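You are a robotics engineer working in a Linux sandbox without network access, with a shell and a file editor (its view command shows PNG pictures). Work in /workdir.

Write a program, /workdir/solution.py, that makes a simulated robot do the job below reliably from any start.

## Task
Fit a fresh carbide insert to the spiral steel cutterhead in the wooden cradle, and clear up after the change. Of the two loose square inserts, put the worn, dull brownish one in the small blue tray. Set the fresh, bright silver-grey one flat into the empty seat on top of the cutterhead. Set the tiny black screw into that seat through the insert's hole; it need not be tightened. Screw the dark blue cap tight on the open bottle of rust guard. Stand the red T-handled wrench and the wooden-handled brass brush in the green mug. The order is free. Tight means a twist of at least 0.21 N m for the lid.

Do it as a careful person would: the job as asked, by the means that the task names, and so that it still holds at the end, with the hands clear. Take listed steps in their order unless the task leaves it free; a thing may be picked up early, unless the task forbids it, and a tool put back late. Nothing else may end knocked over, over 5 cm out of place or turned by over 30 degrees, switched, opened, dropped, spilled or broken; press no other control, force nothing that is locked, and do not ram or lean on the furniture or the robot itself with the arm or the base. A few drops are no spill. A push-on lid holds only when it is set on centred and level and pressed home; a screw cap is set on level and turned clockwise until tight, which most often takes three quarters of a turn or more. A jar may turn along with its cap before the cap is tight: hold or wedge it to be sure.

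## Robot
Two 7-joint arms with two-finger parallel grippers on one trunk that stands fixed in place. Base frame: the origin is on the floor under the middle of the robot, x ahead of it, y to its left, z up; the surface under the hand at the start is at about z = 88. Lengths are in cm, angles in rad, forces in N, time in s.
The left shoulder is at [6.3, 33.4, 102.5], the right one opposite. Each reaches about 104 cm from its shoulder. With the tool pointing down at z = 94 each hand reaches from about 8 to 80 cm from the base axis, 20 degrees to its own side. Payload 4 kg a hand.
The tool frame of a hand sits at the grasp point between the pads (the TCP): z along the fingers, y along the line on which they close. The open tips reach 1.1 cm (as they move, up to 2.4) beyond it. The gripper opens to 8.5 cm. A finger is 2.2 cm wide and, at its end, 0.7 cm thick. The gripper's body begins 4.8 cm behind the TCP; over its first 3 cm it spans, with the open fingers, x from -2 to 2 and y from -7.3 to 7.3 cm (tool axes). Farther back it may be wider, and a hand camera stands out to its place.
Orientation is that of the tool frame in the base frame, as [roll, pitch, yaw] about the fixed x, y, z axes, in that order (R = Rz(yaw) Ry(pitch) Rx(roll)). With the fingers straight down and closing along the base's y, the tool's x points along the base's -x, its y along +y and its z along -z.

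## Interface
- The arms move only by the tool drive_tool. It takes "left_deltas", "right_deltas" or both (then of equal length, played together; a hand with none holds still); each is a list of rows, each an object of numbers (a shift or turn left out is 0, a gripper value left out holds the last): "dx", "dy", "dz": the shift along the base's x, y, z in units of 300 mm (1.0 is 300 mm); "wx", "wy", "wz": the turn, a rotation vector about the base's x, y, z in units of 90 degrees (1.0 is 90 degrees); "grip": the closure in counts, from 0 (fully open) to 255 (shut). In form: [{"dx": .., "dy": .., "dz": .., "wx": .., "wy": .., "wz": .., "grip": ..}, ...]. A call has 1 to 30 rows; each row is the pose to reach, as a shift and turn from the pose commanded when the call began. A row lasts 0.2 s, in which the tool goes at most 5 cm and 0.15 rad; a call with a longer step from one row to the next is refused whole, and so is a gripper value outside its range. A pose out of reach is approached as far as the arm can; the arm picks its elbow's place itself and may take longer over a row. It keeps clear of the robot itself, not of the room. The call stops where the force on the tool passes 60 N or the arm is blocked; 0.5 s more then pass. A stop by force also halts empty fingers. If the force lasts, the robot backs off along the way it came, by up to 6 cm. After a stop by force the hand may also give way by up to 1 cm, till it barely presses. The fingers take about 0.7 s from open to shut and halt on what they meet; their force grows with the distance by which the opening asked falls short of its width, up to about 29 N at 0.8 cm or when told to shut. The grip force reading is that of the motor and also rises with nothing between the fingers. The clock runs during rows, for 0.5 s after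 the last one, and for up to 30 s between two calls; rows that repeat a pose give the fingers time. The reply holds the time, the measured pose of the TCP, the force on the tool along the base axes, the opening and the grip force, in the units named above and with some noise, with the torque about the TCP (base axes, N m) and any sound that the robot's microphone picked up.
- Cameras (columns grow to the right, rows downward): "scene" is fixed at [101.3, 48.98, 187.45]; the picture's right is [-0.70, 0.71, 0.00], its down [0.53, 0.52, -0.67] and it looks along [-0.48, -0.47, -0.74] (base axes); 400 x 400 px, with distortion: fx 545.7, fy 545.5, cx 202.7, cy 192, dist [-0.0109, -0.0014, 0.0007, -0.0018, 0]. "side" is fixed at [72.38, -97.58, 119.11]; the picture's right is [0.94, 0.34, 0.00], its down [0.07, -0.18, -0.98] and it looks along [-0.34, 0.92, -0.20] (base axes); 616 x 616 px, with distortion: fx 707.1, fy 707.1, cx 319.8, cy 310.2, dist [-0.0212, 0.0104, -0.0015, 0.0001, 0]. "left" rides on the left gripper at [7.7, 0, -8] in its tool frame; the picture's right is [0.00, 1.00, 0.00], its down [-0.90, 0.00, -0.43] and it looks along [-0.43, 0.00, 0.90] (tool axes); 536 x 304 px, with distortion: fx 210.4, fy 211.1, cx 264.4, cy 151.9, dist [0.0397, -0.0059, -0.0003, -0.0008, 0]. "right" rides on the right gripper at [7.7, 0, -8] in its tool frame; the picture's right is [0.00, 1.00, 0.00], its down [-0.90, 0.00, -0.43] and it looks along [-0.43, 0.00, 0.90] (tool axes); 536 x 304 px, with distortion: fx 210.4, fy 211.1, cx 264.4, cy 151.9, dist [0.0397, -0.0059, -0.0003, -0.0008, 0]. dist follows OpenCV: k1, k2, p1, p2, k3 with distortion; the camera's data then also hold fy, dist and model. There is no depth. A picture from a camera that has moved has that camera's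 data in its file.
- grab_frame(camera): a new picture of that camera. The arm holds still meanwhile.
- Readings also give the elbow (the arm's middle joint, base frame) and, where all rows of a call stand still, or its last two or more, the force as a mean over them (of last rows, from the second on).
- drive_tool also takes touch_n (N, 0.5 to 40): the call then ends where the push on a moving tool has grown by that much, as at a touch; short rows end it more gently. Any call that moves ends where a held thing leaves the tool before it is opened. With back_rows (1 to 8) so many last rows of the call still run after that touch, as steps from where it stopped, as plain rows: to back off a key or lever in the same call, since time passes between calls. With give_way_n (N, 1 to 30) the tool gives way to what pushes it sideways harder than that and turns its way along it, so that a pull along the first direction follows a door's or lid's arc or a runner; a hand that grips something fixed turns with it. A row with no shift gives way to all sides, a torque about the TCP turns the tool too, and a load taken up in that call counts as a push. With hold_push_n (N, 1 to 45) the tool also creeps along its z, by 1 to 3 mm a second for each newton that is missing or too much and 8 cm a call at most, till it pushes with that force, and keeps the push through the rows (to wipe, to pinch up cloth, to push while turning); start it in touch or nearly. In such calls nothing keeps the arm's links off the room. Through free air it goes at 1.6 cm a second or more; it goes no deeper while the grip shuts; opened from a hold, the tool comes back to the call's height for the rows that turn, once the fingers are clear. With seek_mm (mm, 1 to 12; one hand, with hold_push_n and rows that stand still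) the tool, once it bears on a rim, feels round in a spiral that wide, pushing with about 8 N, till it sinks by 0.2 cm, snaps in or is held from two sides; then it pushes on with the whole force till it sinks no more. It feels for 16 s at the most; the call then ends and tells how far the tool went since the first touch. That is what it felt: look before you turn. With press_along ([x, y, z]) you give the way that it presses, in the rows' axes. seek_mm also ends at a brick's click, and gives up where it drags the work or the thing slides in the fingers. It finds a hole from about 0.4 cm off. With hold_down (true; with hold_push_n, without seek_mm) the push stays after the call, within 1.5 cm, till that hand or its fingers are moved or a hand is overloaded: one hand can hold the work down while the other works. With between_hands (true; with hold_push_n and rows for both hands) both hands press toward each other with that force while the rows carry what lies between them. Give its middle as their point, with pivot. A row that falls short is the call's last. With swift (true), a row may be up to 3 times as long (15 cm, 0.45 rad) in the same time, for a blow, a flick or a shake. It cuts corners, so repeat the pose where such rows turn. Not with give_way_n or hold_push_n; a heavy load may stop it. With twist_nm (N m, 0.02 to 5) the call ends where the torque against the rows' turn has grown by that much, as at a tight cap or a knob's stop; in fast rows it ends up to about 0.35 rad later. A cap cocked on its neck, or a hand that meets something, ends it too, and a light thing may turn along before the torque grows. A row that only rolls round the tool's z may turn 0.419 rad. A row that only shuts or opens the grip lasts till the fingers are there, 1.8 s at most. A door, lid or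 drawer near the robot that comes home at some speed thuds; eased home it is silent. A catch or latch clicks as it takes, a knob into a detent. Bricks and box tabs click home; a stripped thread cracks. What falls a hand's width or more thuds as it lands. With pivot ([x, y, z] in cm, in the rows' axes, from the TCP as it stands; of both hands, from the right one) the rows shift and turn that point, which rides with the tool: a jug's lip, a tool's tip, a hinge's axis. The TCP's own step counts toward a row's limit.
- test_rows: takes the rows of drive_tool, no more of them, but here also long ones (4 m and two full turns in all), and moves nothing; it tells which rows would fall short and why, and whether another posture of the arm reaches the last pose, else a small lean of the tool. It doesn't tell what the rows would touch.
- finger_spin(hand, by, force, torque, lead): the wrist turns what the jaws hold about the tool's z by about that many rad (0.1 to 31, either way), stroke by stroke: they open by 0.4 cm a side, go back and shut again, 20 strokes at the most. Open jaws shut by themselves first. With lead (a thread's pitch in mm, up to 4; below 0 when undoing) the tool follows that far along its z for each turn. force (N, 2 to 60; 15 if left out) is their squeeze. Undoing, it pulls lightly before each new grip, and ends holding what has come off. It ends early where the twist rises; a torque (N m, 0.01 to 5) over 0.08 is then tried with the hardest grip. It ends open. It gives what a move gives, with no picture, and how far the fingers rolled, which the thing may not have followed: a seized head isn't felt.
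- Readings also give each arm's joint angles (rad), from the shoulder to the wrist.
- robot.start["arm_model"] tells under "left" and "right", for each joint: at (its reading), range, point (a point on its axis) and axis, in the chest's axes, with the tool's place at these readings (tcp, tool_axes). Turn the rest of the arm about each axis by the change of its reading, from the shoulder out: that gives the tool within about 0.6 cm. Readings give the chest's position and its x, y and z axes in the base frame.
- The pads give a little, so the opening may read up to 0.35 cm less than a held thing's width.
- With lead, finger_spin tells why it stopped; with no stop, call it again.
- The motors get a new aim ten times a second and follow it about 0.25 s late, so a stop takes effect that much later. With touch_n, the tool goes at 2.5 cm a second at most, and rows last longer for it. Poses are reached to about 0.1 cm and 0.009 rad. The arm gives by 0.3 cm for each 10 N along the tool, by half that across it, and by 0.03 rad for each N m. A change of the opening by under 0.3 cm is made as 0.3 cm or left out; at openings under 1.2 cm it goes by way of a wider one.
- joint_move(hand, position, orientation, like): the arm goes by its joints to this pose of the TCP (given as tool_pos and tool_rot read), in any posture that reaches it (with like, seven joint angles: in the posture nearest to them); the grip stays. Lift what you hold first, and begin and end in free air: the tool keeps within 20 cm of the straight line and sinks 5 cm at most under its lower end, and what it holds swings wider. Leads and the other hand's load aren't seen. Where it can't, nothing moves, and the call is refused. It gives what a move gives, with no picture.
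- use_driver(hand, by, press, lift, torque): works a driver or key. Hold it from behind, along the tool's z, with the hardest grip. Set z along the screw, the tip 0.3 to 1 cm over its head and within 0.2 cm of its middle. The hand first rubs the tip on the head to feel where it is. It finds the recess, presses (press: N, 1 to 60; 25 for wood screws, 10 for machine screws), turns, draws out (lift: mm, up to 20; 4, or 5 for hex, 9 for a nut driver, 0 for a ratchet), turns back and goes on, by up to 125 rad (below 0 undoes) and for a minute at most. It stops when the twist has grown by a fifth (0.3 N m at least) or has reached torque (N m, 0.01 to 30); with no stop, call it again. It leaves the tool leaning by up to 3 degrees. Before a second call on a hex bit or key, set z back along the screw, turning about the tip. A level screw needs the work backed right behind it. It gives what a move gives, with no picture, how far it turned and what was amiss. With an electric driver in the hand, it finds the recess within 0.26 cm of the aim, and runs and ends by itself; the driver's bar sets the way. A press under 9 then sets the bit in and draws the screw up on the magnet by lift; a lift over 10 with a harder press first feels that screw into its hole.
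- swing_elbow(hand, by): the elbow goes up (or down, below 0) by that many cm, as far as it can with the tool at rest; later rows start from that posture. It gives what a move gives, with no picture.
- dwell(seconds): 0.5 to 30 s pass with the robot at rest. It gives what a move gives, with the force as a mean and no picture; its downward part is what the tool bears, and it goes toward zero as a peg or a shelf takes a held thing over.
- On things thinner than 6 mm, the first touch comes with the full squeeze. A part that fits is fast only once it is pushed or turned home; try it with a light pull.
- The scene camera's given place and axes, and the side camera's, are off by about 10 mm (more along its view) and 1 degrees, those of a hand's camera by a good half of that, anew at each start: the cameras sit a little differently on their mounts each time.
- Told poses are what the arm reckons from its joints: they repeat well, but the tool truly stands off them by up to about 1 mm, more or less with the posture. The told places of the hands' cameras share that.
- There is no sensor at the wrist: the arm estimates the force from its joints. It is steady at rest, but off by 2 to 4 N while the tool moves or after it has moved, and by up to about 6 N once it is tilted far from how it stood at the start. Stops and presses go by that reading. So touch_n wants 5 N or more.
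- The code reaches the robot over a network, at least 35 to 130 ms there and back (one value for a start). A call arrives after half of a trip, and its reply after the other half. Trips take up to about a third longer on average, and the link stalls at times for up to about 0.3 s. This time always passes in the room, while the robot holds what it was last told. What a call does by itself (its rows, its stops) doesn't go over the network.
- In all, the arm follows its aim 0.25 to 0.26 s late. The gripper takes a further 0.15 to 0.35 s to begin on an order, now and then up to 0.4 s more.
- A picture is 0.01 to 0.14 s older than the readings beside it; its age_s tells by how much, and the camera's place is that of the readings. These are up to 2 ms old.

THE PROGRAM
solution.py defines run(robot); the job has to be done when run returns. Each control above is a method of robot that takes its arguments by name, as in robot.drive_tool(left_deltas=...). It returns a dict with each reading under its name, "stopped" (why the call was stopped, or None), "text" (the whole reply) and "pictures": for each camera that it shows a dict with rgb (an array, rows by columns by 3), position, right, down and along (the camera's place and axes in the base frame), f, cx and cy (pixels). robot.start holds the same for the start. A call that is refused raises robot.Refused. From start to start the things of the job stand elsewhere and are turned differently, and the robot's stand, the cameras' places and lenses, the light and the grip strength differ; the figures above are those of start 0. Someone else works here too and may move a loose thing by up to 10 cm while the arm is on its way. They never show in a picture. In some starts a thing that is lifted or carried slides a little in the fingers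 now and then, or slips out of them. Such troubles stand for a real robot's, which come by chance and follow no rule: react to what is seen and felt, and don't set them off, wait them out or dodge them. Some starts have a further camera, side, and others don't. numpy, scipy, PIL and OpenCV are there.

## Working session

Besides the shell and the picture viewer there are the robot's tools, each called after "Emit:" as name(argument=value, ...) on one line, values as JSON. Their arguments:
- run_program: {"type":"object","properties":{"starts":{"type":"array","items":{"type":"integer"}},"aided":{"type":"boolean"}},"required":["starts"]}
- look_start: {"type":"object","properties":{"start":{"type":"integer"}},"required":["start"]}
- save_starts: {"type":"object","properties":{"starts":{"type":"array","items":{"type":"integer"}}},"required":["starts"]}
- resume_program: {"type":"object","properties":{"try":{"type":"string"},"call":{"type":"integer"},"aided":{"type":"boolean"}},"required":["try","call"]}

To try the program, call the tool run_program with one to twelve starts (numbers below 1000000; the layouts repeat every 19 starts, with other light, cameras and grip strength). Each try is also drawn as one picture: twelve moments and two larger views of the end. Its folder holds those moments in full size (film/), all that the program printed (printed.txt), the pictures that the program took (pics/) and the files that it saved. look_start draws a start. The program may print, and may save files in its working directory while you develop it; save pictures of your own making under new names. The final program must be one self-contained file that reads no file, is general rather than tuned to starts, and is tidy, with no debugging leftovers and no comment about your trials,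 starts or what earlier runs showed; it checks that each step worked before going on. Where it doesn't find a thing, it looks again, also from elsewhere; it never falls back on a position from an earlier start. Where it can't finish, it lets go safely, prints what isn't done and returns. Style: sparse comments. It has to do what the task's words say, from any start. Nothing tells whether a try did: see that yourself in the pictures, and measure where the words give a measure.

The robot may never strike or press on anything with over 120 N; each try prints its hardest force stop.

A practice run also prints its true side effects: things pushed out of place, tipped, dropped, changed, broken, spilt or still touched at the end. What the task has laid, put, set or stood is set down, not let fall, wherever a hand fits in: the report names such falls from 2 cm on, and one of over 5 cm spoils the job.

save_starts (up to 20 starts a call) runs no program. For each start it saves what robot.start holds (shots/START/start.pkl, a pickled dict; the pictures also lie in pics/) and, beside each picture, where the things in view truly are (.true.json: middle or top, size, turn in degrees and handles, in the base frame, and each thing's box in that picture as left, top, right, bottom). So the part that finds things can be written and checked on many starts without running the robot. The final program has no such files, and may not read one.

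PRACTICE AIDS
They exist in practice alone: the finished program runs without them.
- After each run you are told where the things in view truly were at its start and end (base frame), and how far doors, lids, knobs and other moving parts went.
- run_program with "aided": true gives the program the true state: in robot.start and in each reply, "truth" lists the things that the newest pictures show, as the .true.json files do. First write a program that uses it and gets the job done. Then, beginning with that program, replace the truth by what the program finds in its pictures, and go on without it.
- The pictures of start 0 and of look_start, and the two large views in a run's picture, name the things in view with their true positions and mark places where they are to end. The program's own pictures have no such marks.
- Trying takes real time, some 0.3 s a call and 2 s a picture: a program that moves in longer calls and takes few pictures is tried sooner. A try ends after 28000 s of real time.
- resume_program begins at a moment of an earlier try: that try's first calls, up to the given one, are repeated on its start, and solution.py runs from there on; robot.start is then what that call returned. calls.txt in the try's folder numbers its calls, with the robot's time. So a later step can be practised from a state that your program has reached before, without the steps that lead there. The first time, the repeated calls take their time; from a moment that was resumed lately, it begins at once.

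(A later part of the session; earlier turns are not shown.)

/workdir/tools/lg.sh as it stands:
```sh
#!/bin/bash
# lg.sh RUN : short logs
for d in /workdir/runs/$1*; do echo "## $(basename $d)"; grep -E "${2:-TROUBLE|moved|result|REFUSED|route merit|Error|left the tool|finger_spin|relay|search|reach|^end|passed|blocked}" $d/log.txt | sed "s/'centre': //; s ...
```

Emit:
run_program(starts=[13,14,15,16,18,29,23,24], aided=true)

```text
start 13: the program ran to its end; ended at 397 s after 222 calls; force stops 0; side effects: none; picture: runs/025_start13/film.png
truly, at the start (base frame, cm): worn carbide insert middle [31.6, -6.3, 88.1], turned 89.0 degrees; insert tray middle [71.2, -30.9, 88.8], turned -45.0 degrees; carbide insert middle [29.1, -11.7, 88.1], turned 82.0 degrees; top insert seat top [52.9, 7.0, 95.2], turned -108.0 degrees; insert screw middle [41.4, 11.0, 88.4], turned -79.0 degrees; rust guard bottle middle [27.0, -35.4, 96.1], turned -160.0 degrees; star wrench middle [83.0, -13.6, 88.9], turned 180.0 degrees; mug top [33.3, 28.5, 88.7], turned 17.0 degrees; brass brush middle [61.1, 6.9, 88.9], turned -87.0 degrees; lid middle [30.0, -25.0, 88.8], turned -90.0 degrees; helical cutterhead middle [52.9, 8.0, 92.3], turned -90.0 degrees; mug middle [35.0, 29.0, 92.7], turned 17.0 degrees; cutterhead cradle middle [52.9, 7.0, 90.3], turned -90.0 degrees; polishing block middle [53.4, -26.0, 89.6], turned -5.0 degrees; waterstone middle [52.4, 36.0, 89.8], turned -90.0 degrees; walnut panel middle [55.9, -39.0, 88.9], turned -90.0 degrees
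truly, at the end (base frame, cm): worn carbide insert middle [71.2, -30.9, 88.5], turned -45.0 degrees; insert tray middle [71.2, -30.9, 88.8], turned -45.0 degrees; top insert seat top [52.9, 7.0, 95.2], turned -108.0 degrees; rust guard bottle middle [26.9, -35.4, 96.1], turned -161.0 degrees; star wrench middle [33.9, 28.0, 94.3], turned -30.0 degrees; mug top [33.3, 28.5, 88.7], turned 17.0 degrees; brass brush middle [32.2, 29.2, 98.7], turned 33.0 degrees; lid middle [26.9, -35.4, 103.8], turned 42.0 degrees; beech blank middle [32.4, -63.0, 90.0], turned -85.0 degrees; wax tin lid middle [45.4, -65.0, 91.6], turned -90.0 degrees; wax tin middle [45.4, -65.0, 89.9], turned -90.0 degrees; pine board middle [41.5, 74.0, 89.4], turned -90.0 degrees; sanding block middle [53.4, -55.0, 89.5], turned -5.0 degrees; mug middle [35.0, 29.0, 92.7], turned 17.0 degrees; low-angle block plane middle [58.4, 63.5, 90.6], turned -86.0 degrees; beeswax puck middle [56.4, -67.0, 89.1], turned -90.0 degrees
the wrench slipped out
all done

start 14: the program ran to its end; ended at 368 s after 196 calls; force stops 0; side effects: none; picture: runs/025_start14/film.png
truly, at the start (base frame, cm): worn carbide insert middle [33.8, -7.9, 88.1], turned 175.0 degrees; insert tray middle [50.5, -13.9, 88.8], turned -169.0 degrees; carbide insert middle [35.0, -37.5, 88.1], turned 43.0 degrees; top insert seat top [52.9, 7.0, 95.2], turned -108.0 degrees; insert screw middle [31.8, -8.9, 88.4], turned -147.0 degrees; rust guard bottle middle [36.3, -48.8, 96.1], turned -80.0 degrees; star wrench middle [70.7, -23.6, 88.9], turned 22.0 degrees; mug top [36.8, 25.6, 88.7], turned -172.0 degrees; brass brush middle [61.1, 6.9, 88.9], turned -87.0 degrees; helical cutterhead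 middle [52.9, 8.0, 92.3], turned -90.0 degrees; cutterhead cradle middle [52.9, 7.0, 90.3], turned -90.0 degrees; mug middle [35.0, 25.3, 92.7], turned -172.0 degrees; lid middle [30.0, -25.0, 88.8], turned -90.0 degrees; bench dog middle [68.4, 12.0, 89.1], turned -10.0 degrees; polishing block middle [53.4, -26.0, 89.6], turned -5.0 degrees; bench dog middle [69.2, -4.1, 89.1], turned 5.0 degrees
truly, at the end (base frame, cm): worn carbide insert middle [50.4, -14.0, 88.5], turned 11.0 degrees; insert tray middle [50.5, -13.9, 88.8], turned -169.0 degrees; carbide insert middle [53.0, 7.0, 95.4], turned 72.0 degrees; top insert seat top [52.9, 7.0, 95.2], turned -108.0 degrees; insert screw middle [52.9, 7.0, 95.6], turned -109.0 degrees; rust guard bottle middle [36.2, -48.8, 96.1], turned -80.0 degrees; star wrench middle [36.3, 26.0, 94.3], turned 137.0 degrees; mug top [36.8, 25.6, 88.7], turned -172.0 degrees; brass brush middle [37.6, 24.4, 98.7], turned 12.0 degrees; lid middle [36.2, -48.8, 103.8], turned 45.0 degrees; beech blank middle [32.4, -63.0, 90.0], turned -85.0 degrees; wax tin lid middle [45.4, -65.0, 91.6], turned -90.0 degrees; wax tin middle [45.4, -65.0, 89.9], turned -90.0 degrees; pine board middle [41.4, 74.0, 89.4], turned -90.0 degrees; sanding block middle [53.4, -55.0, 89.5], turned -5.0 degrees; low-angle block plane middle [58.4, 63.6, 90.6], turned -86.0 degrees
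truly, parts that move: walnut peg slides from 0 (shut) to 20 (open) mm: 0 at the start, 0 to 0 on the way, 0 at the end
all done

start 15: the program ran to its end; ended at 409 s after 216 calls; force stops 0; side effects: none; picture: runs/025_start15/film.png
truly, at the start (base frame, cm): worn carbide insert middle [44.0, 1.8, 88.1], turned 38.0 degrees; insert tray middle [31.3, -8.2, 88.8], turned 159.0 degrees; carbide insert middle [41.7, 3.5, 88.1], turned 45.0 degrees; top insert seat top [52.9, 12.0, 95.2], turned -108.0 degrees; insert screw middle [40.4, -10.0, 88.4], turned 128.0 degrees; rust guard bottle middle [39.4, -42.6, 96.1], turned -51.0 degrees; star wrench middle [69.3, -19.4, 88.9], turned 65.0 degrees; mug top [38.8, 43.9, 88.7], turned 127.0 degrees; brass brush middle [61.1, 11.9, 88.9], turned -87.0 degrees; lid middle [30.0, -20.0, 88.8], turned -90.0 degrees; helical cutterhead middle [52.9, 13.0, 92.3], turned -90.0 degrees; polishing block middle [53.4, -21.0, 89.6], turned -5.0 degrees; cutterhead cradle middle [52.9, 12.0, 90.3], turned -90.0 degrees; walnut panel middle [55.9, -34.0, 88.9], turned -90.0 degrees; sanding block middle [53.4, -50.0, 89.5], turned -5.0 degrees; beech blank middle [32.4, -58.0, 90.0], turned -85.0 degrees
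truly, at the end (base frame, cm): worn carbide insert middle [31.2, -8.2, 88.5], turned 114.0 degrees; insert tray middle [31.3, -8.2, 88.8], turned 159.0 degrees; carbide insert middle [53.0, 12.0, 95.4], turned 72.0 degrees; top insert seat top [52.9, 12.0, 95.2], turned -108.0 degrees; insert screw middle [52.9, 12.0, 95.6], turned 162.0 degrees; rust guard bottle middle [39.3, -42.7, 96.1], turned -52.0 degrees; star wrench middle [39.7, 43.8, 94.3], turned 17.0 degrees; mug top [38.8, 43.9, 88.7], turned 127.0 degrees; brass brush middle [37.2, 43.5, 98.7], turned 31.0 degrees; lid middle [39.3, -42.7, 103.9], turned 137.0 degrees; beech blank middle [32.4, -58.0, 90.0], turned -85.0 degrees; mug middle [37.7, 45.3, 92.7], turned 127.0 degrees; wax tin lid middle [45.4, -60.0, 91.6], turned -90.0 degrees; wax tin middle [45.4, -60.0, 89.9], turned -90.0 degrees; sanding block middle [53.4, -50.0, 89.5], turned -5.0 degrees; wooden mallet middle [44.4, -76.0, 91.0], turned 2.0 degrees
all done

start 16: the program ran to its end; ended at 362 s after 193 calls; force stops 0; side effects: none; picture: runs/025_start16/film.png
truly, at the start (base frame, cm): worn carbide insert middle [26.6, -7.3, 88.1], turned -178.0 degrees; insert tray middle [43.6, -12.1, 88.8], turned 94.0 degrees; carbide insert middle [35.0, -19.6, 88.1], turned 84.0 degrees; top insert seat top [52.9, 7.0, 95.2], turned -108.0 degrees; insert screw middle [44.0, -1.4, 88.4], turned -109.0 degrees; rust guard bottle middle [25.0, -40.1, 96.1], turned 8.0 degrees; star wrench middle [64.2, -18.6, 88.9], turned -163.0 degrees; mug top [32.5, 25.1, 88.7], turned 33.0 degrees; brass brush middle [61.1, 6.9, 88.9], turned -87.0 degrees; helical cutterhead middle [52.9, 8.0, 92.3], turned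 -90.0 degrees; mug middle [34.0, 26.1, 92.7], turned 33.0 degrees; cutterhead cradle middle [52.9, 7.0, 90.3], turned -90.0 degrees; lid middle [30.0, -25.0, 88.8], turned -90.0 degrees; waterstone middle [52.4, 36.0, 89.8], turned -90.0 degrees; polishing block middle [53.4, -26.0, 89.6], turned -5.0 degrees; bench dog middle [68.4, 11.9, 89.1], turned -10.0 degrees
truly, at the end (base frame, cm): worn carbide insert middle [43.6, -12.1, 88.5], turned 49.0 degrees; insert tray middle [43.7, -12.2, 88.8], turned 94.0 degrees; carbide insert middle [53.0, 7.0, 95.4], turned 162.0 degrees; top insert seat top [52.9, 7.0, 95.2], turned -108.0 degrees; insert screw middle [52.9, 7.0, 95.6], turned -87.0 degrees; rust guard bottle middle [25.0, -40.2, 96.1], turned 9.0 degrees; star wrench middle [33.1, 24.6, 94.3], turned -31.0 degrees; mug top [32.5, 25.1, 88.7], turned 33.0 degrees; brass brush middle [31.3, 26.0, 98.7], turned 9.0 degrees; lid middle [25.0, -40.2, 103.8], turned -80.0 degrees; beech blank middle [32.4, -63.0, 90.0], turned -85.0 degrees; wax tin lid middle [45.4, -65.0, 91.6], turned -90.0 degrees; wax tin middle [45.4, -65.0, 89.9], turned -90.0 degrees; sanding block middle [53.4, -55.0, 89.5], turned -5.0 degrees; beeswax puck middle [56.4, -67.0, 89.1], turned -90.0 degrees; mug middle [34.0, 26.1, 92.7], turned 33.0 degrees
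all done

start 18: the program ran to its end; ended at 413 s after 212 calls; force stops 0; side effects: none; picture: runs/025_start18/film.png
truly, at the start (base frame, cm): worn carbide insert middle [47.2, -24.6, 88.1], turned -91.0 degrees; insert tray middle [39.7, -7.9, 88.8], turned 86.0 degrees; carbide insert middle [27.6, -11.9, 88.1], turned 82.0 degrees; top insert seat top [52.9, 12.0, 95.2], turned -108.0 degrees; insert screw middle [25.4, 20.3, 88.4], turned 74.0 degrees; rust guard bottle middle [48.5, -8.8, 96.1], turned 70.0 degrees; star wrench middle [66.5, -15.2, 88.9], turned 85.0 degrees; mug top [33.7, 16.1, 88.7], turned -3.0 degrees; brass brush middle [61.1, 11.9, 88.9], turned -87.0 degrees; lid middle [30.0, -20.0, 88.8], turned -90.0 degrees; mug middle [35.5, 16.0, 92.7], turned -3.0 degrees; polishing block middle [53.4, -21.0, 89.6], turned -5.0 degrees; helical cutterhead middle [52.9, 13.0, 92.3], turned -90.0 degrees; cutterhead cradle middle [52.9, 12.0, 90.3], turned -90.0 degrees; walnut panel middle [55.9, -34.0, 88.9], turned -90.0 degrees
truly, at the end (base frame, cm): worn carbide insert middle [39.8, -8.0, 88.5], turned 41.0 degrees; insert tray middle [39.7, -7.9, 88.8], turned 86.0 degrees; carbide insert middle [53.0, 12.0, 95.4], turned 72.0 degrees; top insert seat top [52.9, 12.0, 95.2], turned -108.0 degrees; insert screw middle [52.9, 12.0, 95.6], turned 23.0 degrees; rust guard bottle middle [48.5, -8.8, 96.1], turned 69.0 degrees; star wrench middle [34.1, 15.5, 94.3], turned -44.0 degrees; mug top [33.7, 16.1, 88.7], turned -3.0 degrees; brass brush middle [32.9, 17.6, 98.7], turned 1.0 degrees; beech blank middle [32.4, -58.0, 90.0], turned -85.0 degrees; wax tin lid middle [45.4, -60.0, 91.6], turned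 -90.0 degrees; wax tin middle [45.4, -60.0, 89.9], turned -90.0 degrees; sanding block middle [53.4, -50.0, 89.5], turned -5.0 degrees; pine board middle [41.5, 79.0, 89.4], turned -90.0 degrees; wooden mallet middle [44.4, -76.0, 91.0], turned 2.0 degrees; beeswax puck middle [56.4, -62.0, 89.1], turned -90.0 degrees
all done

start 29: the program ran to its end; ended at 384 s after 205 calls; force stops 0; side effects: none; picture: runs/025_start29/film.png
truly, at the start (base frame, cm): worn carbide insert middle [21.6, 8.5, 88.1], turned 53.0 degrees; insert tray middle [36.6, -14.5, 88.8], turned -20.0 degrees; carbide insert middle [25.7, 6.1, 88.1], turned 17.0 degrees; top insert seat top [47.9, 12.0, 95.2], turned -108.0 degrees; insert screw middle [27.6, 14.7, 88.4], turned 175.0 degrees; rust guard bottle middle [25.1, -8.3, 96.1], turned -158.0 degrees; star wrench middle [60.0, -13.4, 88.9], turned 13.0 degrees; mug top [25.4, 41.4, 88.7], turned -8.0 degrees; brass brush middle [56.1, 11.9, 88.9], turned -87.0 degrees; helical cutterhead middle [47.9, 13.0, 92.3], turned -90.0 degrees; cutterhead cradle middle [47.9, 12.0, 90.3], turned -90.0 degrees; lid middle [25.0, -20.0, 88.8], turned -90.0 degrees; polishing block middle [48.4, -21.0, 89.6], turned -5.0 degrees; bench dog middle [63.4, 16.9, 89.1], turned -10.0 degrees; waterstone middle [47.4, 41.0, 89.8], turned -90.0 degrees; mug middle [27.2, 41.1, 92.7], turned -8.0 degrees
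truly, at the end (base frame, cm): worn carbide insert middle [36.5, -14.5, 88.5], turned -20.0 degrees; insert tray middle [36.6, -14.5, 88.8], turned -20.0 degrees; carbide insert middle [48.0, 12.0, 95.4], turned 72.0 degrees; top insert seat top [47.9, 12.0, 95.2], turned -108.0 degrees; insert screw middle [47.9, 12.0, 95.6], turned -175.0 degrees; rust guard bottle middle [25.1, -8.3, 96.1], turned -157.0 degrees; star wrench middle [24.7, 41.9, 94.3], turned 150.0 degrees; mug top [25.4, 41.4, 88.7], turned -8.0 degrees; brass brush middle [25.9, 40.2, 98.7], turned 67.0 degrees; wax tin lid middle [40.4, -60.0, 91.6], turned -90.0 degrees; beech blank middle [27.4, -58.0, 90.0], turned -85.0 degrees; mug middle [27.2, 41.2, 92.7], turned -8.0 degrees; wax tin middle [40.4, -60.0, 89.9], turned -90.0 degrees; sanding block middle [48.4, -50.0, 89.5], turned -5.0 degrees; beeswax puck middle [51.4, -62.0, 89.1], turned -90.0 degrees; wooden mallet middle [39.4, -76.0, 91.0], turned 2.0 degrees
all done

start 23: the program ran to its end; ended at 414 s after 221 calls; force stops 0; side effects: none; picture: runs/025_start23/film.png
truly, at the start (base frame, cm): worn carbide insert middle [33.7, 5.4, 88.1], turned 66.0 degrees; insert tray middle [24.9, 3.7, 88.8], turned -116.0 degrees; carbide insert middle [40.5, -26.4, 88.1], turned -25.0 degrees; top insert seat top [47.9, 17.0, 95.2], turned -108.0 degrees; insert screw middle [32.3, 20.2, 88.4], turned 158.0 degrees; rust guard bottle middle [22.4, -30.3, 96.1], turned 144.0 degrees; star wrench middle [70.5, -6.0, 88.9], turned -12.0 degrees; mug top [30.0, 48.2, 88.7], turned 65.0 degrees; brass brush middle [56.1, 16.9, 88.9], turned -87.0 degrees; helical cutterhead middle [47.9, 18.0, 92.3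], turned -90.0 degrees; polishing block middle [48.4, -16.0, 89.6], turned -5.0 degrees; cutterhead cradle middle [47.9, 17.0, 90.3], turned -90.0 degrees; walnut panel middle [50.9, -29.0, 88.9], turned -90.0 degrees; lid middle [25.0, -15.0, 88.8], turned -90.0 degrees; sanding block middle [48.4, -45.0, 89.5], turned -5.0 degrees; bench dog middle [63.4, 21.9, 89.1], turned -10.0 degrees
truly, at the end (base frame, cm): worn carbide insert middle [24.9, 3.5, 88.5], turned 19.0 degrees; insert tray middle [24.9, 3.7, 88.8], turned -116.0 degrees; carbide insert middle [48.0, 17.0, 95.4], turned 71.0 degrees; top insert seat top [48.0, 17.0, 95.2], turned -108.0 degrees; insert screw middle [48.0, 17.0, 95.6], turned 36.0 degrees; rust guard bottle middle [22.4, -30.4, 96.1], turned 144.0 degrees; star wrench middle [30.9, 48.3, 94.3], turned 16.0 degrees; mug top [30.0, 48.2, 88.7], turned 65.0 degrees; brass brush middle [28.5, 48.2, 98.7], turned 73.0 degrees; mug middle [30.8, 49.8, 92.7], turned 65.0 degrees; wax tin lid middle [40.4, -55.0, 91.6], turned -90.0 degrees; beech blank middle [27.4, -53.0, 90.0], turned -85.0 degrees; lid middle [22.4, -30.4, 103.8], turned 90.0 degrees; wax tin middle [40.4, -55.0, 89.9], turned -90.0 degrees; wooden mallet middle [39.4, -71.0, 91.0], turned 2.0 degrees; waterstone middle [47.4, 46.0, 89.8], turned -90.0 degrees
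all done

start 24: the program ran to its end; ended at 416 s after 220 calls; force stops 0; side effects: none; picture: runs/025_start24/film.png
truly, at the start (base frame, cm): worn carbide insert middle [41.7, -23.2, 88.1], turned 82.0 degrees; insert tray middle [43.5, -13.9, 88.8], turned -86.0 degrees; carbide insert middle [58.0, -17.4, 88.1], turned 152.0 degrees; top insert seat top [52.9, 2.0, 95.2], turned -108.0 degrees; insert screw middle [34.3, -30.5, 88.4], turned 27.0 degrees; rust guard bottle middle [33.7, -40.1, 96.1], turned 55.0 degrees; star wrench middle [72.7, -23.3, 88.9], turned 159.0 degrees; mug top [28.2, 32.4, 88.7], turned -11.0 degrees; brass brush middle [61.1, 1.9, 88.9], turned -87.0 degrees; helical cutterhead middle [52.9, 3.0, 92.3], turned -90.0 degrees; cutterhead cradle middle [52.9, 2.0, 90.3], turned -90.0 degrees; lid middle [30.0, -30.0, 88.8], turned -90.0 degrees; bench dog middle [68.4, 6.9, 89.1], turned -10.0 degrees; bench dog middle [69.2, -9.1, 89.1], turned 5.0 degrees; waterstone middle [52.4, 31.0, 89.8], turned -90.0 degrees; polishing block middle [53.4, -31.0, 89.6], turned -5.0 degrees
truly, at the end (base frame, cm): worn carbide insert middle [43.6, -13.9, 88.5], turned -86.0 degrees; insert tray middle [43.5, -13.9, 88.8], turned -86.0 degrees; carbide insert middle [53.0, 2.0, 95.4], turned 70.0 degrees; top insert seat top [52.9, 2.0, 95.2], turned -108.0 degrees; insert screw middle [52.9, 2.0, 95.6], turned -115.0 degrees; rust guard bottle middle [33.8, -40.1, 96.1], turned 56.0 degrees; star wrench middle [29.2, 32.2, 94.3], turned -5.0 degrees; mug top [28.2, 32.4, 88.7], turned -11.0 degrees; brass brush middle [27.3, 32.5, 98.7], turned 60.0 degrees; lid middle [33.8, -40.1, 103.9], turned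 -65.0 degrees; beech blank middle [32.4, -68.0, 90.0], turned -85.0 degrees; wax tin lid middle [45.4, -70.0, 91.6], turned -90.0 degrees; pine board middle [41.5, 69.0, 89.4], turned -90.0 degrees; wax tin middle [45.4, -70.0, 89.9], turned -90.0 degrees; mug middle [30.0, 32.1, 92.7], turned -11.0 degrees; walnut peg middle [33.5, 84.0, 92.2], slid to 0.0 (shut 0.0, open 2.0)
truly, parts that move: walnut peg slides from 0 (shut) to 20 (open) mm: 0 at the start, 0 to 0 on the way, 0 at the end
the wrench slipped out
all done
```

```bash
cd /workdir; tools/lg.sh 025 "TROUBLE|moved|REFUSED|route merit|Error|held thing left|finger_spin|search|reach|in mug|passed|blocked" 150 | sed 's/stopped: the twist at the wrist rose to the torque asked for/TIGHT/; s/the commanded pose is now.*//' | grep -v "row 4 (.*held thing"; grep -h "in hand \(brush\|wrench\)" runs/025*/log.txt | awk '{gsub(/[\[\]]/,""); if (($5*$5+$6*$6+$7*$7)>0.06) print}' | sort | uniq | head -20; grep -h "in hand \(fresh\|screw\|worn\|cap\)" runs/025*/log.txt | awk '{gsub(/[\[\]]/,""); if (($4*$4)>0.02 || $8>2) print}' | head -20
```

```text
## 025_start13
   # 59 finger_spin 129.4 [fingers rolled: 4.363, strokes: 4, TIGHT]
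   # 165 drive_tool 300.7 [stopped in row 5 (left hand): the held thing left the tool; 
  search wrench {[67.7, -14.2, 88.9], yaw: -78.0, tilt: 1, z: [87.8, 90.0]}
   in mug wrench {[33.9, 28.0, 94.3], yaw: -30.0, tilt: 58, z: [88.6, 99.9]} mug [33.21 28.45 97.5 ]
   in mug brush {[32.2, 29.2, 98.7], yaw: 33.0, tilt: 90, z: [88.7, 108.7]} mug [33.21 28.45 97.5 ]
## 025_start14
   # 59 finger_spin 132.8 [fingers rolled: 4.468, strokes: 4, TIGHT]
  route merit left -0.08 [ 36.3 -38.8  99.5] yaw -90 lean 66 -> [33.8 -7.9 95.9] yaw -5 lean 0
   in mug wrench {[36.3, 26.0, 94.3], yaw: 137.0, tilt: 58, z: [88.6, 99.9]} mug [36.85 25.56 97.5 ]
   in mug brush {[37.6, 24.4, 98.7], yaw: 12.0, tilt: 90, z: [88.7, 108.7]} mug [36.85 25.56 97.5 ]
## 025_start15
   # 59 finger_spin 129.1 [fingers rolled: 4.416, strokes: 3, TIGHT]
   in mug wrench {[39.7, 43.8, 94.3], yaw: 17.0, tilt: 58, z: [88.6, 99.9]} mug [38.83 43.81 97.5 ]
   in mug brush {[37.2, 43.5, 98.7], yaw: 31.0, tilt: 90, z: [88.7, 108.7]} mug [38.83 43.81 97.5 ]
## 025_start16
   # 59 finger_spin 146.2 [fingers rolled: 7.4, strokes: 5, TIGHT]
   in mug wrench {[33.1, 24.6, 94.3], yaw: -31.0, tilt: 58, z: [88.6, 99.9]} mug [32.43 25.08 97.5 ]
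   in mug brush {[31.3, 26.0, 98.7], yaw: 9.0, tilt: 90, z: [88.7, 108.7]} mug [32.43 25.08 97.5 ]
## 025_start18
  route merit left -0.22 [ 30.  -20.   93.4] yaw -113 lean 0 -> [ 48.5  -8.8 113.3] yaw -90 lean 0
   # 62 finger_spin 139.5 [fingers rolled: 4.294, strokes: 4, TIGHT]
  route merit right -0.43 [ 66.9 -15.3  93.7] yaw -5 lean 17 -> [ 61.4 -10.4  92.8] yaw 135 lean 17
   in mug wrench {[34.1, 15.5, 94.3], yaw: -44.0, tilt: 58, z: [88.6, 99.9]} mug [33.63 16.1  97.5 ]
   in mug brush {[32.9, 17.6, 98.7], yaw: 1.0, tilt: 90, z: [88.7, 108.7]} mug [33.63 16.1  97.5 ]
## 025_start23
   # 59 finger_spin 133.1 [fingers rolled: 4.573, strokes: 4, TIGHT]
   # 105 drive_tool 204.3 [stopped in row 1 (right hand): the held thing left the tool; 
   in mug wrench {[30.9, 48.3, 94.3], yaw: 16.0, tilt: 58, z: [88.6, 99.9]} mug [30.01 48.11 97.5 ]
   in mug brush {[28.5, 48.2, 98.7], yaw: 73.0, tilt: 90, z: [88.7, 108.7]} mug [30.01 48.11 97.5 ]
## 025_start24
   # 59 finger_spin 142.0 [fingers rolled: 4.538, strokes: 4, TIGHT]
   # 161 drive_tool 310.2 [stopped in row 5 (left hand): the held thing left the tool; 
  search wrench {[65.1, -20.7, 88.9], yaw: 158.0, tilt: 1, z: [87.8, 90.0]}
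   in mug wrench {[29.0, 32.4, 94.3], yaw: -3.0, tilt: 58, z: [88.6, 99.9]} mug [28.16 32.46 97.5 ]
   !! moved star wrench [29.0, 32.4, 94.3] -> [29.2, 32.2, 94.3] yaw -3.0 -5.0 tilt 58
   in mug brush {[27.3, 32.5, 98.7], yaw: 60.0, tilt: 90, z: [88.7, 108.7]} mug [28.16 32.46 97.5 ]
## 025_start29
   # 60 finger_spin 136.2 [fingers rolled: 4.241, strokes: 4, TIGHT]
   in mug wrench {[24.7, 41.9, 94.3], yaw: 150.0, tilt: 58, z: [88.6, 99.9]} mug [25.35 41.36 97.5 ]
   in mug brush {[25.9, 40.2, 98.7], yaw: 67.0, tilt: 90, z: [88.7, 108.7]} mug [25.35 41.46 97.5 ]
  in hand brush off -0.06  0.05  0.26 tilt 90 open 1.2
  in hand wrench off  4.52 -5.4  11.77 tilt 1 open 0.0
  in hand wrench off -0.11  0.22  0.05 tilt 1 open 0.56
  in hand wrench off -0.89  1.19 10.14 tilt 1 open 0.0
  in hand fresh -0.15 -0.07  2.31 tilt 0 open 1.47 7.7
  in hand cap -0.21  0.08  1.89 tilt 1 open 2.93 32.8
  in hand worn 0.17 0.08 2.29 tilt 0 open 1.48 8.4
  in hand fresh -0.17  0.12  2.33 tilt 0 open 1.48 11.1
  in hand fresh -0.17  0.06  2.29 tilt 0 open 1.48 4.0
  in hand fresh -0.18 -0.11  2.25 tilt 0 open 1.48 3.4
  in hand fresh -0.17 -0.15  2.17 tilt 0 open 1.48 4.4
  in hand worn -0.17  0.03  2.28 tilt 0 open 1.47 5.9
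```

```bash
cd /workdir && wc -l src/*.py tools/* && cat src/a_core.py src/b_room.py
```

```text
   195 src/a_core.py
   106 src/b_room.py
   223 src/c_arm.py
    42 src/d_view.py
    82 src/f_cell.py
   372 src/g_job.py
    96 src/x_dev.py
    73 src/y_truth.py
    32 src/z_exp.py
    36 tools/base.py
     3 tools/build.sh
    85 tools/cal.py
    30 tools/cal0.pkl
    11 tools/cam.py
    25 tools/dev.py
    75 tools/fing.py
   243 tools/fing0.pkl
    11 tools/inh.py
    17 tools/kin.py
     3 tools/lg.sh
     3 tools/ls.py
    17 tools/mont.py
    10 tools/off.py
     3 tools/sh.py
    73 tools/sim.py
     7 tools/t1.py
    16 tools/t2.py
    11 tools/t3.py
    22 tools/t4.py
    18 tools/t5.py
    16 tools/t6.py
     7 tools/t7.py
    11 tools/tab.py
     9 tools/truth.py
  1983 total
"""Fit the insert and its screw, cap the bottle and put the tools away. Lengths in cm, angles in rad."""
import math
from collections import namedtuple
from contextlib import suppress
from functools import cached_property
from itertools import product

import cv2
import numpy as np
from scipy.optimize import least_squares
from scipy.spatial.transform import Rotation

PI = math.pi
UP = np.array([0.0, 0.0, 1.0])
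DOWN = np.diag([1.0, -1.0, -1.0])
WIDE = 8.53
BENCH = 88.0
CLUTTER = BENCH + 4.2

INSERT_SIDE, INSERT_THICK = 1.5, 0.25
SCREW_WIDE, SCREW_TALL = 1.0, 0.77
SEAT_HIGH = 7.23
CAP_WIDE, CAP_TALL = 3.0, 1.6
BOTTLE_WIDE, BOTTLE_TALL = 5.8, 16.3
MUG_WIDE, MUG_TALL, MUG_FLOOR = 7.8, 9.5, 0.7
TRAY_HALF, TRAY_TALL = (4.25, 3.0), 1.6

Spot = namedtuple("Spot", "p yaw score side", defaults=(0.0, 0.0, 1))


class Trouble(Exception):
    """A step did not work out."""


def best(options):
    return max(options, key=lambda option: option[0])


def ranked(options):
    return sorted(options, key=lambda option: -option[0])


def norm(v):
    return float(np.linalg.norm(v))


def unit(v):
    return np.asarray(v, float) / max(norm(v), 1e-9)


def apart(a, b):
    return math.hypot(a[0] - b[0], a[1] - b[1])


def turn(vector):
    return cv2.Rodrigues(np.asarray(vector, float))[0]


def turn_vector(matrix):
    return Rotation.from_matrix(matrix).as_rotvec()


def heading(angle):
    return np.stack([np.cos(angle), np.sin(angle), np.zeros_like(angle)], -1)


def bearing(v):
    return math.atan2(v[1], v[0])


def wrap(angle, period=2 * PI):
    return (angle + period / 2) % period - period / 2


def around(count):
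    return np.arange(count) * 2 * PI / count


def at_height(p, z):
    return np.array([p[0], p[1], z], float)


def attitude(yaw, lean=0.0):
    """Tool pointing down with its camera toward yaw, its fingers swung that way by lean."""
    return turn(UP * yaw) @ turn([0, -lean, 0]) @ DOWN


def raised(pose, by):
    return pose[0] + UP * by, pose[1]


def backed(pose, by):
    return pose[0] - pose[1][:, 2] * by, pose[1]


def compose(a, b):
    return a[0] + a[1] @ b[0], a[1] @ b[1]


def invert(pose):
    return -pose[1].T @ pose[0], pose[1].T


def sweep(a, b, pace=4.0):
    """Poses on the straight way from a to b."""
    swing = turn_vector(b[1] @ a[1].T)
    count = max(1, math.ceil(max(norm(b[0] - a[0]) / pace, norm(swing) / 0.13)))
    return [(a[0] + (b[0] - a[0]) * f, turn(swing * f) @ a[1]) for f in np.arange(1, count + 1) / count]


class Chain:
    """Kinematics of one arm."""

    def __init__(self, start, side):
        model = start["arm_model"][side]
        axes, origin = np.array(start["chest axes"], float).T, np.array(start["chest position"], float)
        self.zero = np.array(model["at"], float)
        self.low, self.high = np.array(model["range"], float).T
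        self.points = np.array(model["point"]) @ axes.T + origin
        self.axes = np.array([unit(a) for a in np.array(model["axis"]) @ axes.T])
        self.tcp = axes @ model["tcp"] + origin
        self.tool = Rotation.from_matrix(axes @ np.array(model["tool_axes"]).T).as_matrix()
        tip, self.upright, points, upright_axes = self.forward(np.zeros(7))
        self.shoulder = np.array([*points[0, :2], points[1, 2]])
        self.upper, self.fore = points[3, 2] - points[1, 2], points[5, 2] - points[3, 2]
        self.hand = tip[2] - points[5, 2]
        self.signs = np.sign(upright_axes[:, 1] + upright_axes[:, 2])

    def forward(self, q):
        R, t = np.eye(3), np.zeros(3)
        points, axes = np.empty((7, 3)), np.empty((7, 3))
        for i in range(7):
            points[i], axes[i] = R @ self.points[i] + t, R @ self.axes[i]
            R = R @ turn(self.axes[i] * (q[i] - self.zero[i]))
            t = points[i] - R @ self.points[i]
        return R @ self.tcp + t, R @ self.tool, points, axes

    def slack(self, q):
        return float(min(np.minimum(q - self.low, self.high - q).min(), q[3] - 0.2))

    def wrist(self, pose):
        return pose[0] - self.hand * pose[1][:, 2]

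    def posture(self, pose):
        """Joint angles with the elbow up and the elbow's place, or None out of reach."""
        reach = self.wrist(pose) - self.shoulder
        bend = (reach @ reach - self.upper ** 2 - self.fore ** 2) / (2 * self.upper * self.fore)
        if abs(bend) >= 1:
            return None
        elbow, swing = math.acos(bend), bearing(reach)
        lift = math.atan2(norm(reach[:2]), reach[2]) - math.atan2(
            self.fore * math.sin(elbow), self.upper + self.fore * bend)
        W = (turn(UP * swing) @ turn([0, lift + elbow, 0])).T @ pose[1] @ self.upright.T
        roll, pitch, spin = math.atan2(W[1, 2], W[0, 2]), math.acos(np.clip(W[2, 2], -1, 1)), math.atan2(W[2, 1], -W[2, 0])
        if abs(roll) > 0.6 * PI:
            roll, pitch, spin = wrap(roll + PI), -pitch, wrap(spin + PI)
        place = self.shoulder + self.upper * (heading(swing) * math.sin(lift) + UP * math.cos(lift))
        return np.array([swing, lift, 0, elbow, roll, pitch, spin]) * self.signs, place

    def comfort(self, pose):
        found = self.posture(pose)
        return -1.0 if found is None else self.slack(found[0])

    def follow(self, q, poses):
        """Joint angles at the end of a path, the least slack on the way and the elbow's places."""
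        least, elbows = PI, []
        for p, R in poses:
            for _ in range(6):
                tip, tool, points, axes = self.forward(q)
                miss = np.r_[(p - tip) / 30, cv2.Rodrigues(R @ tool.T)[0].ravel()]
                if norm(miss) < 0.004:
                    break
                J = np.vstack([np.cross(axes, tip - points).T / 30, axes.T])
                q = q + J.T @ np.linalg.solve(J @ J.T + 1e-3 * np.eye(6), miss)
            least = min(least, self.slack(q), 0.5 - 40 * norm(miss))
            elbows.append(points[3])
            if least < -0.15:
                break
        return q, least, elbows

    def glide(self, a, b, pace):
        """Poses from a to b with all joints turning evenly, or None out of reach."""
        ends = self.posture(a), self.posture(b)
        if ends[0] is None or ends[1] is None:
            return None
        (q0, _), (q1, _) = ends
        drift = a[0] - self.forward(q0)[0], b[0] - self.forward(q1)[0]
        count = max(1, math.ceil(max(norm(b[0] - a[0]) / pace, np.abs(q1 - q0).max() / 0.13)))
        while True:
            poses = [(p + drift[0] * (1 - f) + drift[1] * f, R)
                     for f in np.arange(1, count + 1) / count for p, R, *_ in [self.forward(q0 + (q1 - q0) * f)]]
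            excess = max(max(norm(p - p0) / (1.15 * pace), norm(R - R0) / 0.2) for (p0, R0), (p, R) in zip([a] + poses, poses))
            if excess <= 1:
                return poses
            count = math.ceil(count * min(excess, 2.0))


def fingertip(width):
    """How far the tips reach beyond the TCP at this opening."""
    return math.sqrt(5.75 ** 2 - (width / 2 - 0.57) ** 2) - 3.36


def hand_balls(width):
    """The gripper as balls (x, y, z, radius) in the tool frame; the first FINGER_BALLS are its fingers."""
    h, tip = width / 2, fingertip(width)
    knuckle, joint = np.array([h + 2.55, tip - 5.1]), np.array([5.55 + 0.16 * h, -6.4 - 0.55 * h])
    finger = [(0.6, h + 0.35, tip - 0.5, 0.5), (0.6, h + 0.4, tip - 1.3, 0.5), (0.5, h + 0.6, tip - 2.2, 0.65),
              (0.55, h + 0.75, tip - 3.2, 0.8), (0.55, h + 1.3, tip - 4.2, 0.85), (1.3, h + 0.7, tip - 4.6, 0.7)]
    finger += [(0.55, *(knuckle + (joint - knuckle) * f), 0.75) for f in (0, 0.33, 0.67, 1)]
    finger += [(1.2, h / 2 + 1, -5.5, 0.85)]
    balls = [(x * sx, y * sy, z, r) for x, y, z, r in finger for sx in (1, -1) for sy in (1, -1)]
    balls += [(0, 2.2, -7.3, 2.6), (0, -2.2, -7.3, 2.6), (0, 0, -10.5, 4.0), (7.7, 0, -10.2, 2.3), (5, 0, -11.5, 1.6),
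              (-4.3, 1, -9.3, 1.8), (-4.3, -1, -9.3, 1.8), (-4.3, 0, -11, 2.2), (6.8, 2.6, -15.3, 2.5),
              (6.8, -2.6, -15.3, 2.5)] + [(0, 0, -z, 4.8) for z in (15, 19, 23, 27, 31)]
    return np.array(balls)


FINGER_BALLS = 44
NOTHING = np.zeros((0, 4))


def placed(balls, pose):
    return np.c_[balls[:, :3] @ pose[1].T + pose[0], balls[:, 3]]


def block(centre, yaw, half, top, corner=0.0, wall=None):
    """Distance to an upright prism with round corners, hollow if it has a wall."""
    axes = turn(UP * yaw)[:, :2]

    def distance(points):
        d = np.abs((points - centre) @ axes) - half + corner
        side = np.linalg.norm(np.maximum(d, 0), axis=-1) + np.minimum(d.max(-1), 0) - corner
        if wall:
            side = np.abs(side + wall / 2) - wall / 2
        over = points[..., 2] - top
        return np.hypot(np.maximum(side, 0), np.maximum(over, 0)) + np.minimum(np.maximum(side, over), 0)
    return distance


def post(centre, radius, top, wall=None):
    return block(centre, 0.0, (radius, radius), top, radius, wall)


def bar(a, b, radius):
    def distance(points):
        f = np.clip((points - a) @ (b - a) / ((b - a) @ (b - a)), 0, 1)
        return np.linalg.norm(points - a - f[..., None] * (b - a), axis=-1) - radius
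    return distance


def shapes_of(name, spot):
    p, along = spot.p, heading(spot.yaw)
    if name == "bottle":
        return [post(p, BOTTLE_WIDE / 2, BENCH + 12.5), post(p, 2.2, BENCH + 14), post(p, CAP_WIDE / 2, p[2] + 0.5)]
    if name == "mug":
        return [post(p, MUG_WIDE / 2, p[2], 0.45), block(p + along * 5.8, spot.yaw, (1.9, 0.7), p[2] - 0.8)]
    if name == "tray":
        return [block(p, spot.yaw, TRAY_HALF, p[2], 0.3, 0.4)]
    if name == "cap":
        return [post(p, CAP_WIDE / 2, p[2])]
    if name in ("worn", "fresh"):
        return [block(p, spot.yaw, (INSERT_SIDE / 2,) * 2, p[2] + 0.4)]
    if name == "screw":
        return [post(p, SCREW_WIDE / 2, p[2])]
    if name in RODS:
        return [cloud(placed(rod_balls(name, spot), rod_frame(spot)))]
    if name == "seat":
        yaw = spot.yaw + HELIX + PI / 2
        core, axis = p - UP * 2.95, heading(yaw)
        ends = [core + axis * s * 10.3 for s in (1, -1)]
        return [bar(core - axis * 7.3, core + axis * 7.3, 3.3), bar(*ends, 2.0), bar(core - axis * 13, core + axis * 13, 0.9),
                block(p, yaw, (14, 4.2), BENCH + 1.2), *(block(end, yaw, (1.0, 4.2), BENCH + 4.6) for end in ends)]
    return []


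HELIX = math.radians(18)
SYMMETRY = {"worn": PI / 2, "fresh": PI / 2, "screw": 1e-6, "cap": 1e-6, "bottle": 1e-6, "tray": PI,
            "seat": 2 * PI, "mug": 2 * PI, "wrench": 2 * PI, "brush": 2 * PI}

# A long tool's frame sits at the end that goes into the mug: x along it, z up as it lies on the bench.
Rod = namedtuple("Rod", "high balls")
RODS = {
    "wrench": Rod(0.97, np.array([(x, 0, 0, 0.3) for x in np.arange(0.3, 10, 0.8)]
                                 + [(11, y, 0, 1.0) for y in np.arange(-3.2, 3.3, 0.8)])),
    "brush": Rod(0.9, np.array([(x, 0, z, 0.55) for x in np.arange(0.5, 19.6, 1.0) for z in (-0.35, 0.35)]
                               + [(x, 1.5, z, 0.55) for x in np.arange(0.6, 7, 1.0) for z in (-0.3, 0.3)])),
}


def rod_balls(name, spot):
    return RODS[name].balls * [1, spot.side, 1, 1]


def rod_frame(spot):
    return spot.p, turn(UP * spot.yaw)


def cloud(balls):
    def distance(points):
        return (np.linalg.norm(points[..., None, :] - balls[:, :3], axis=-1) - balls[:, 3]).min(-1)
    return distance
```

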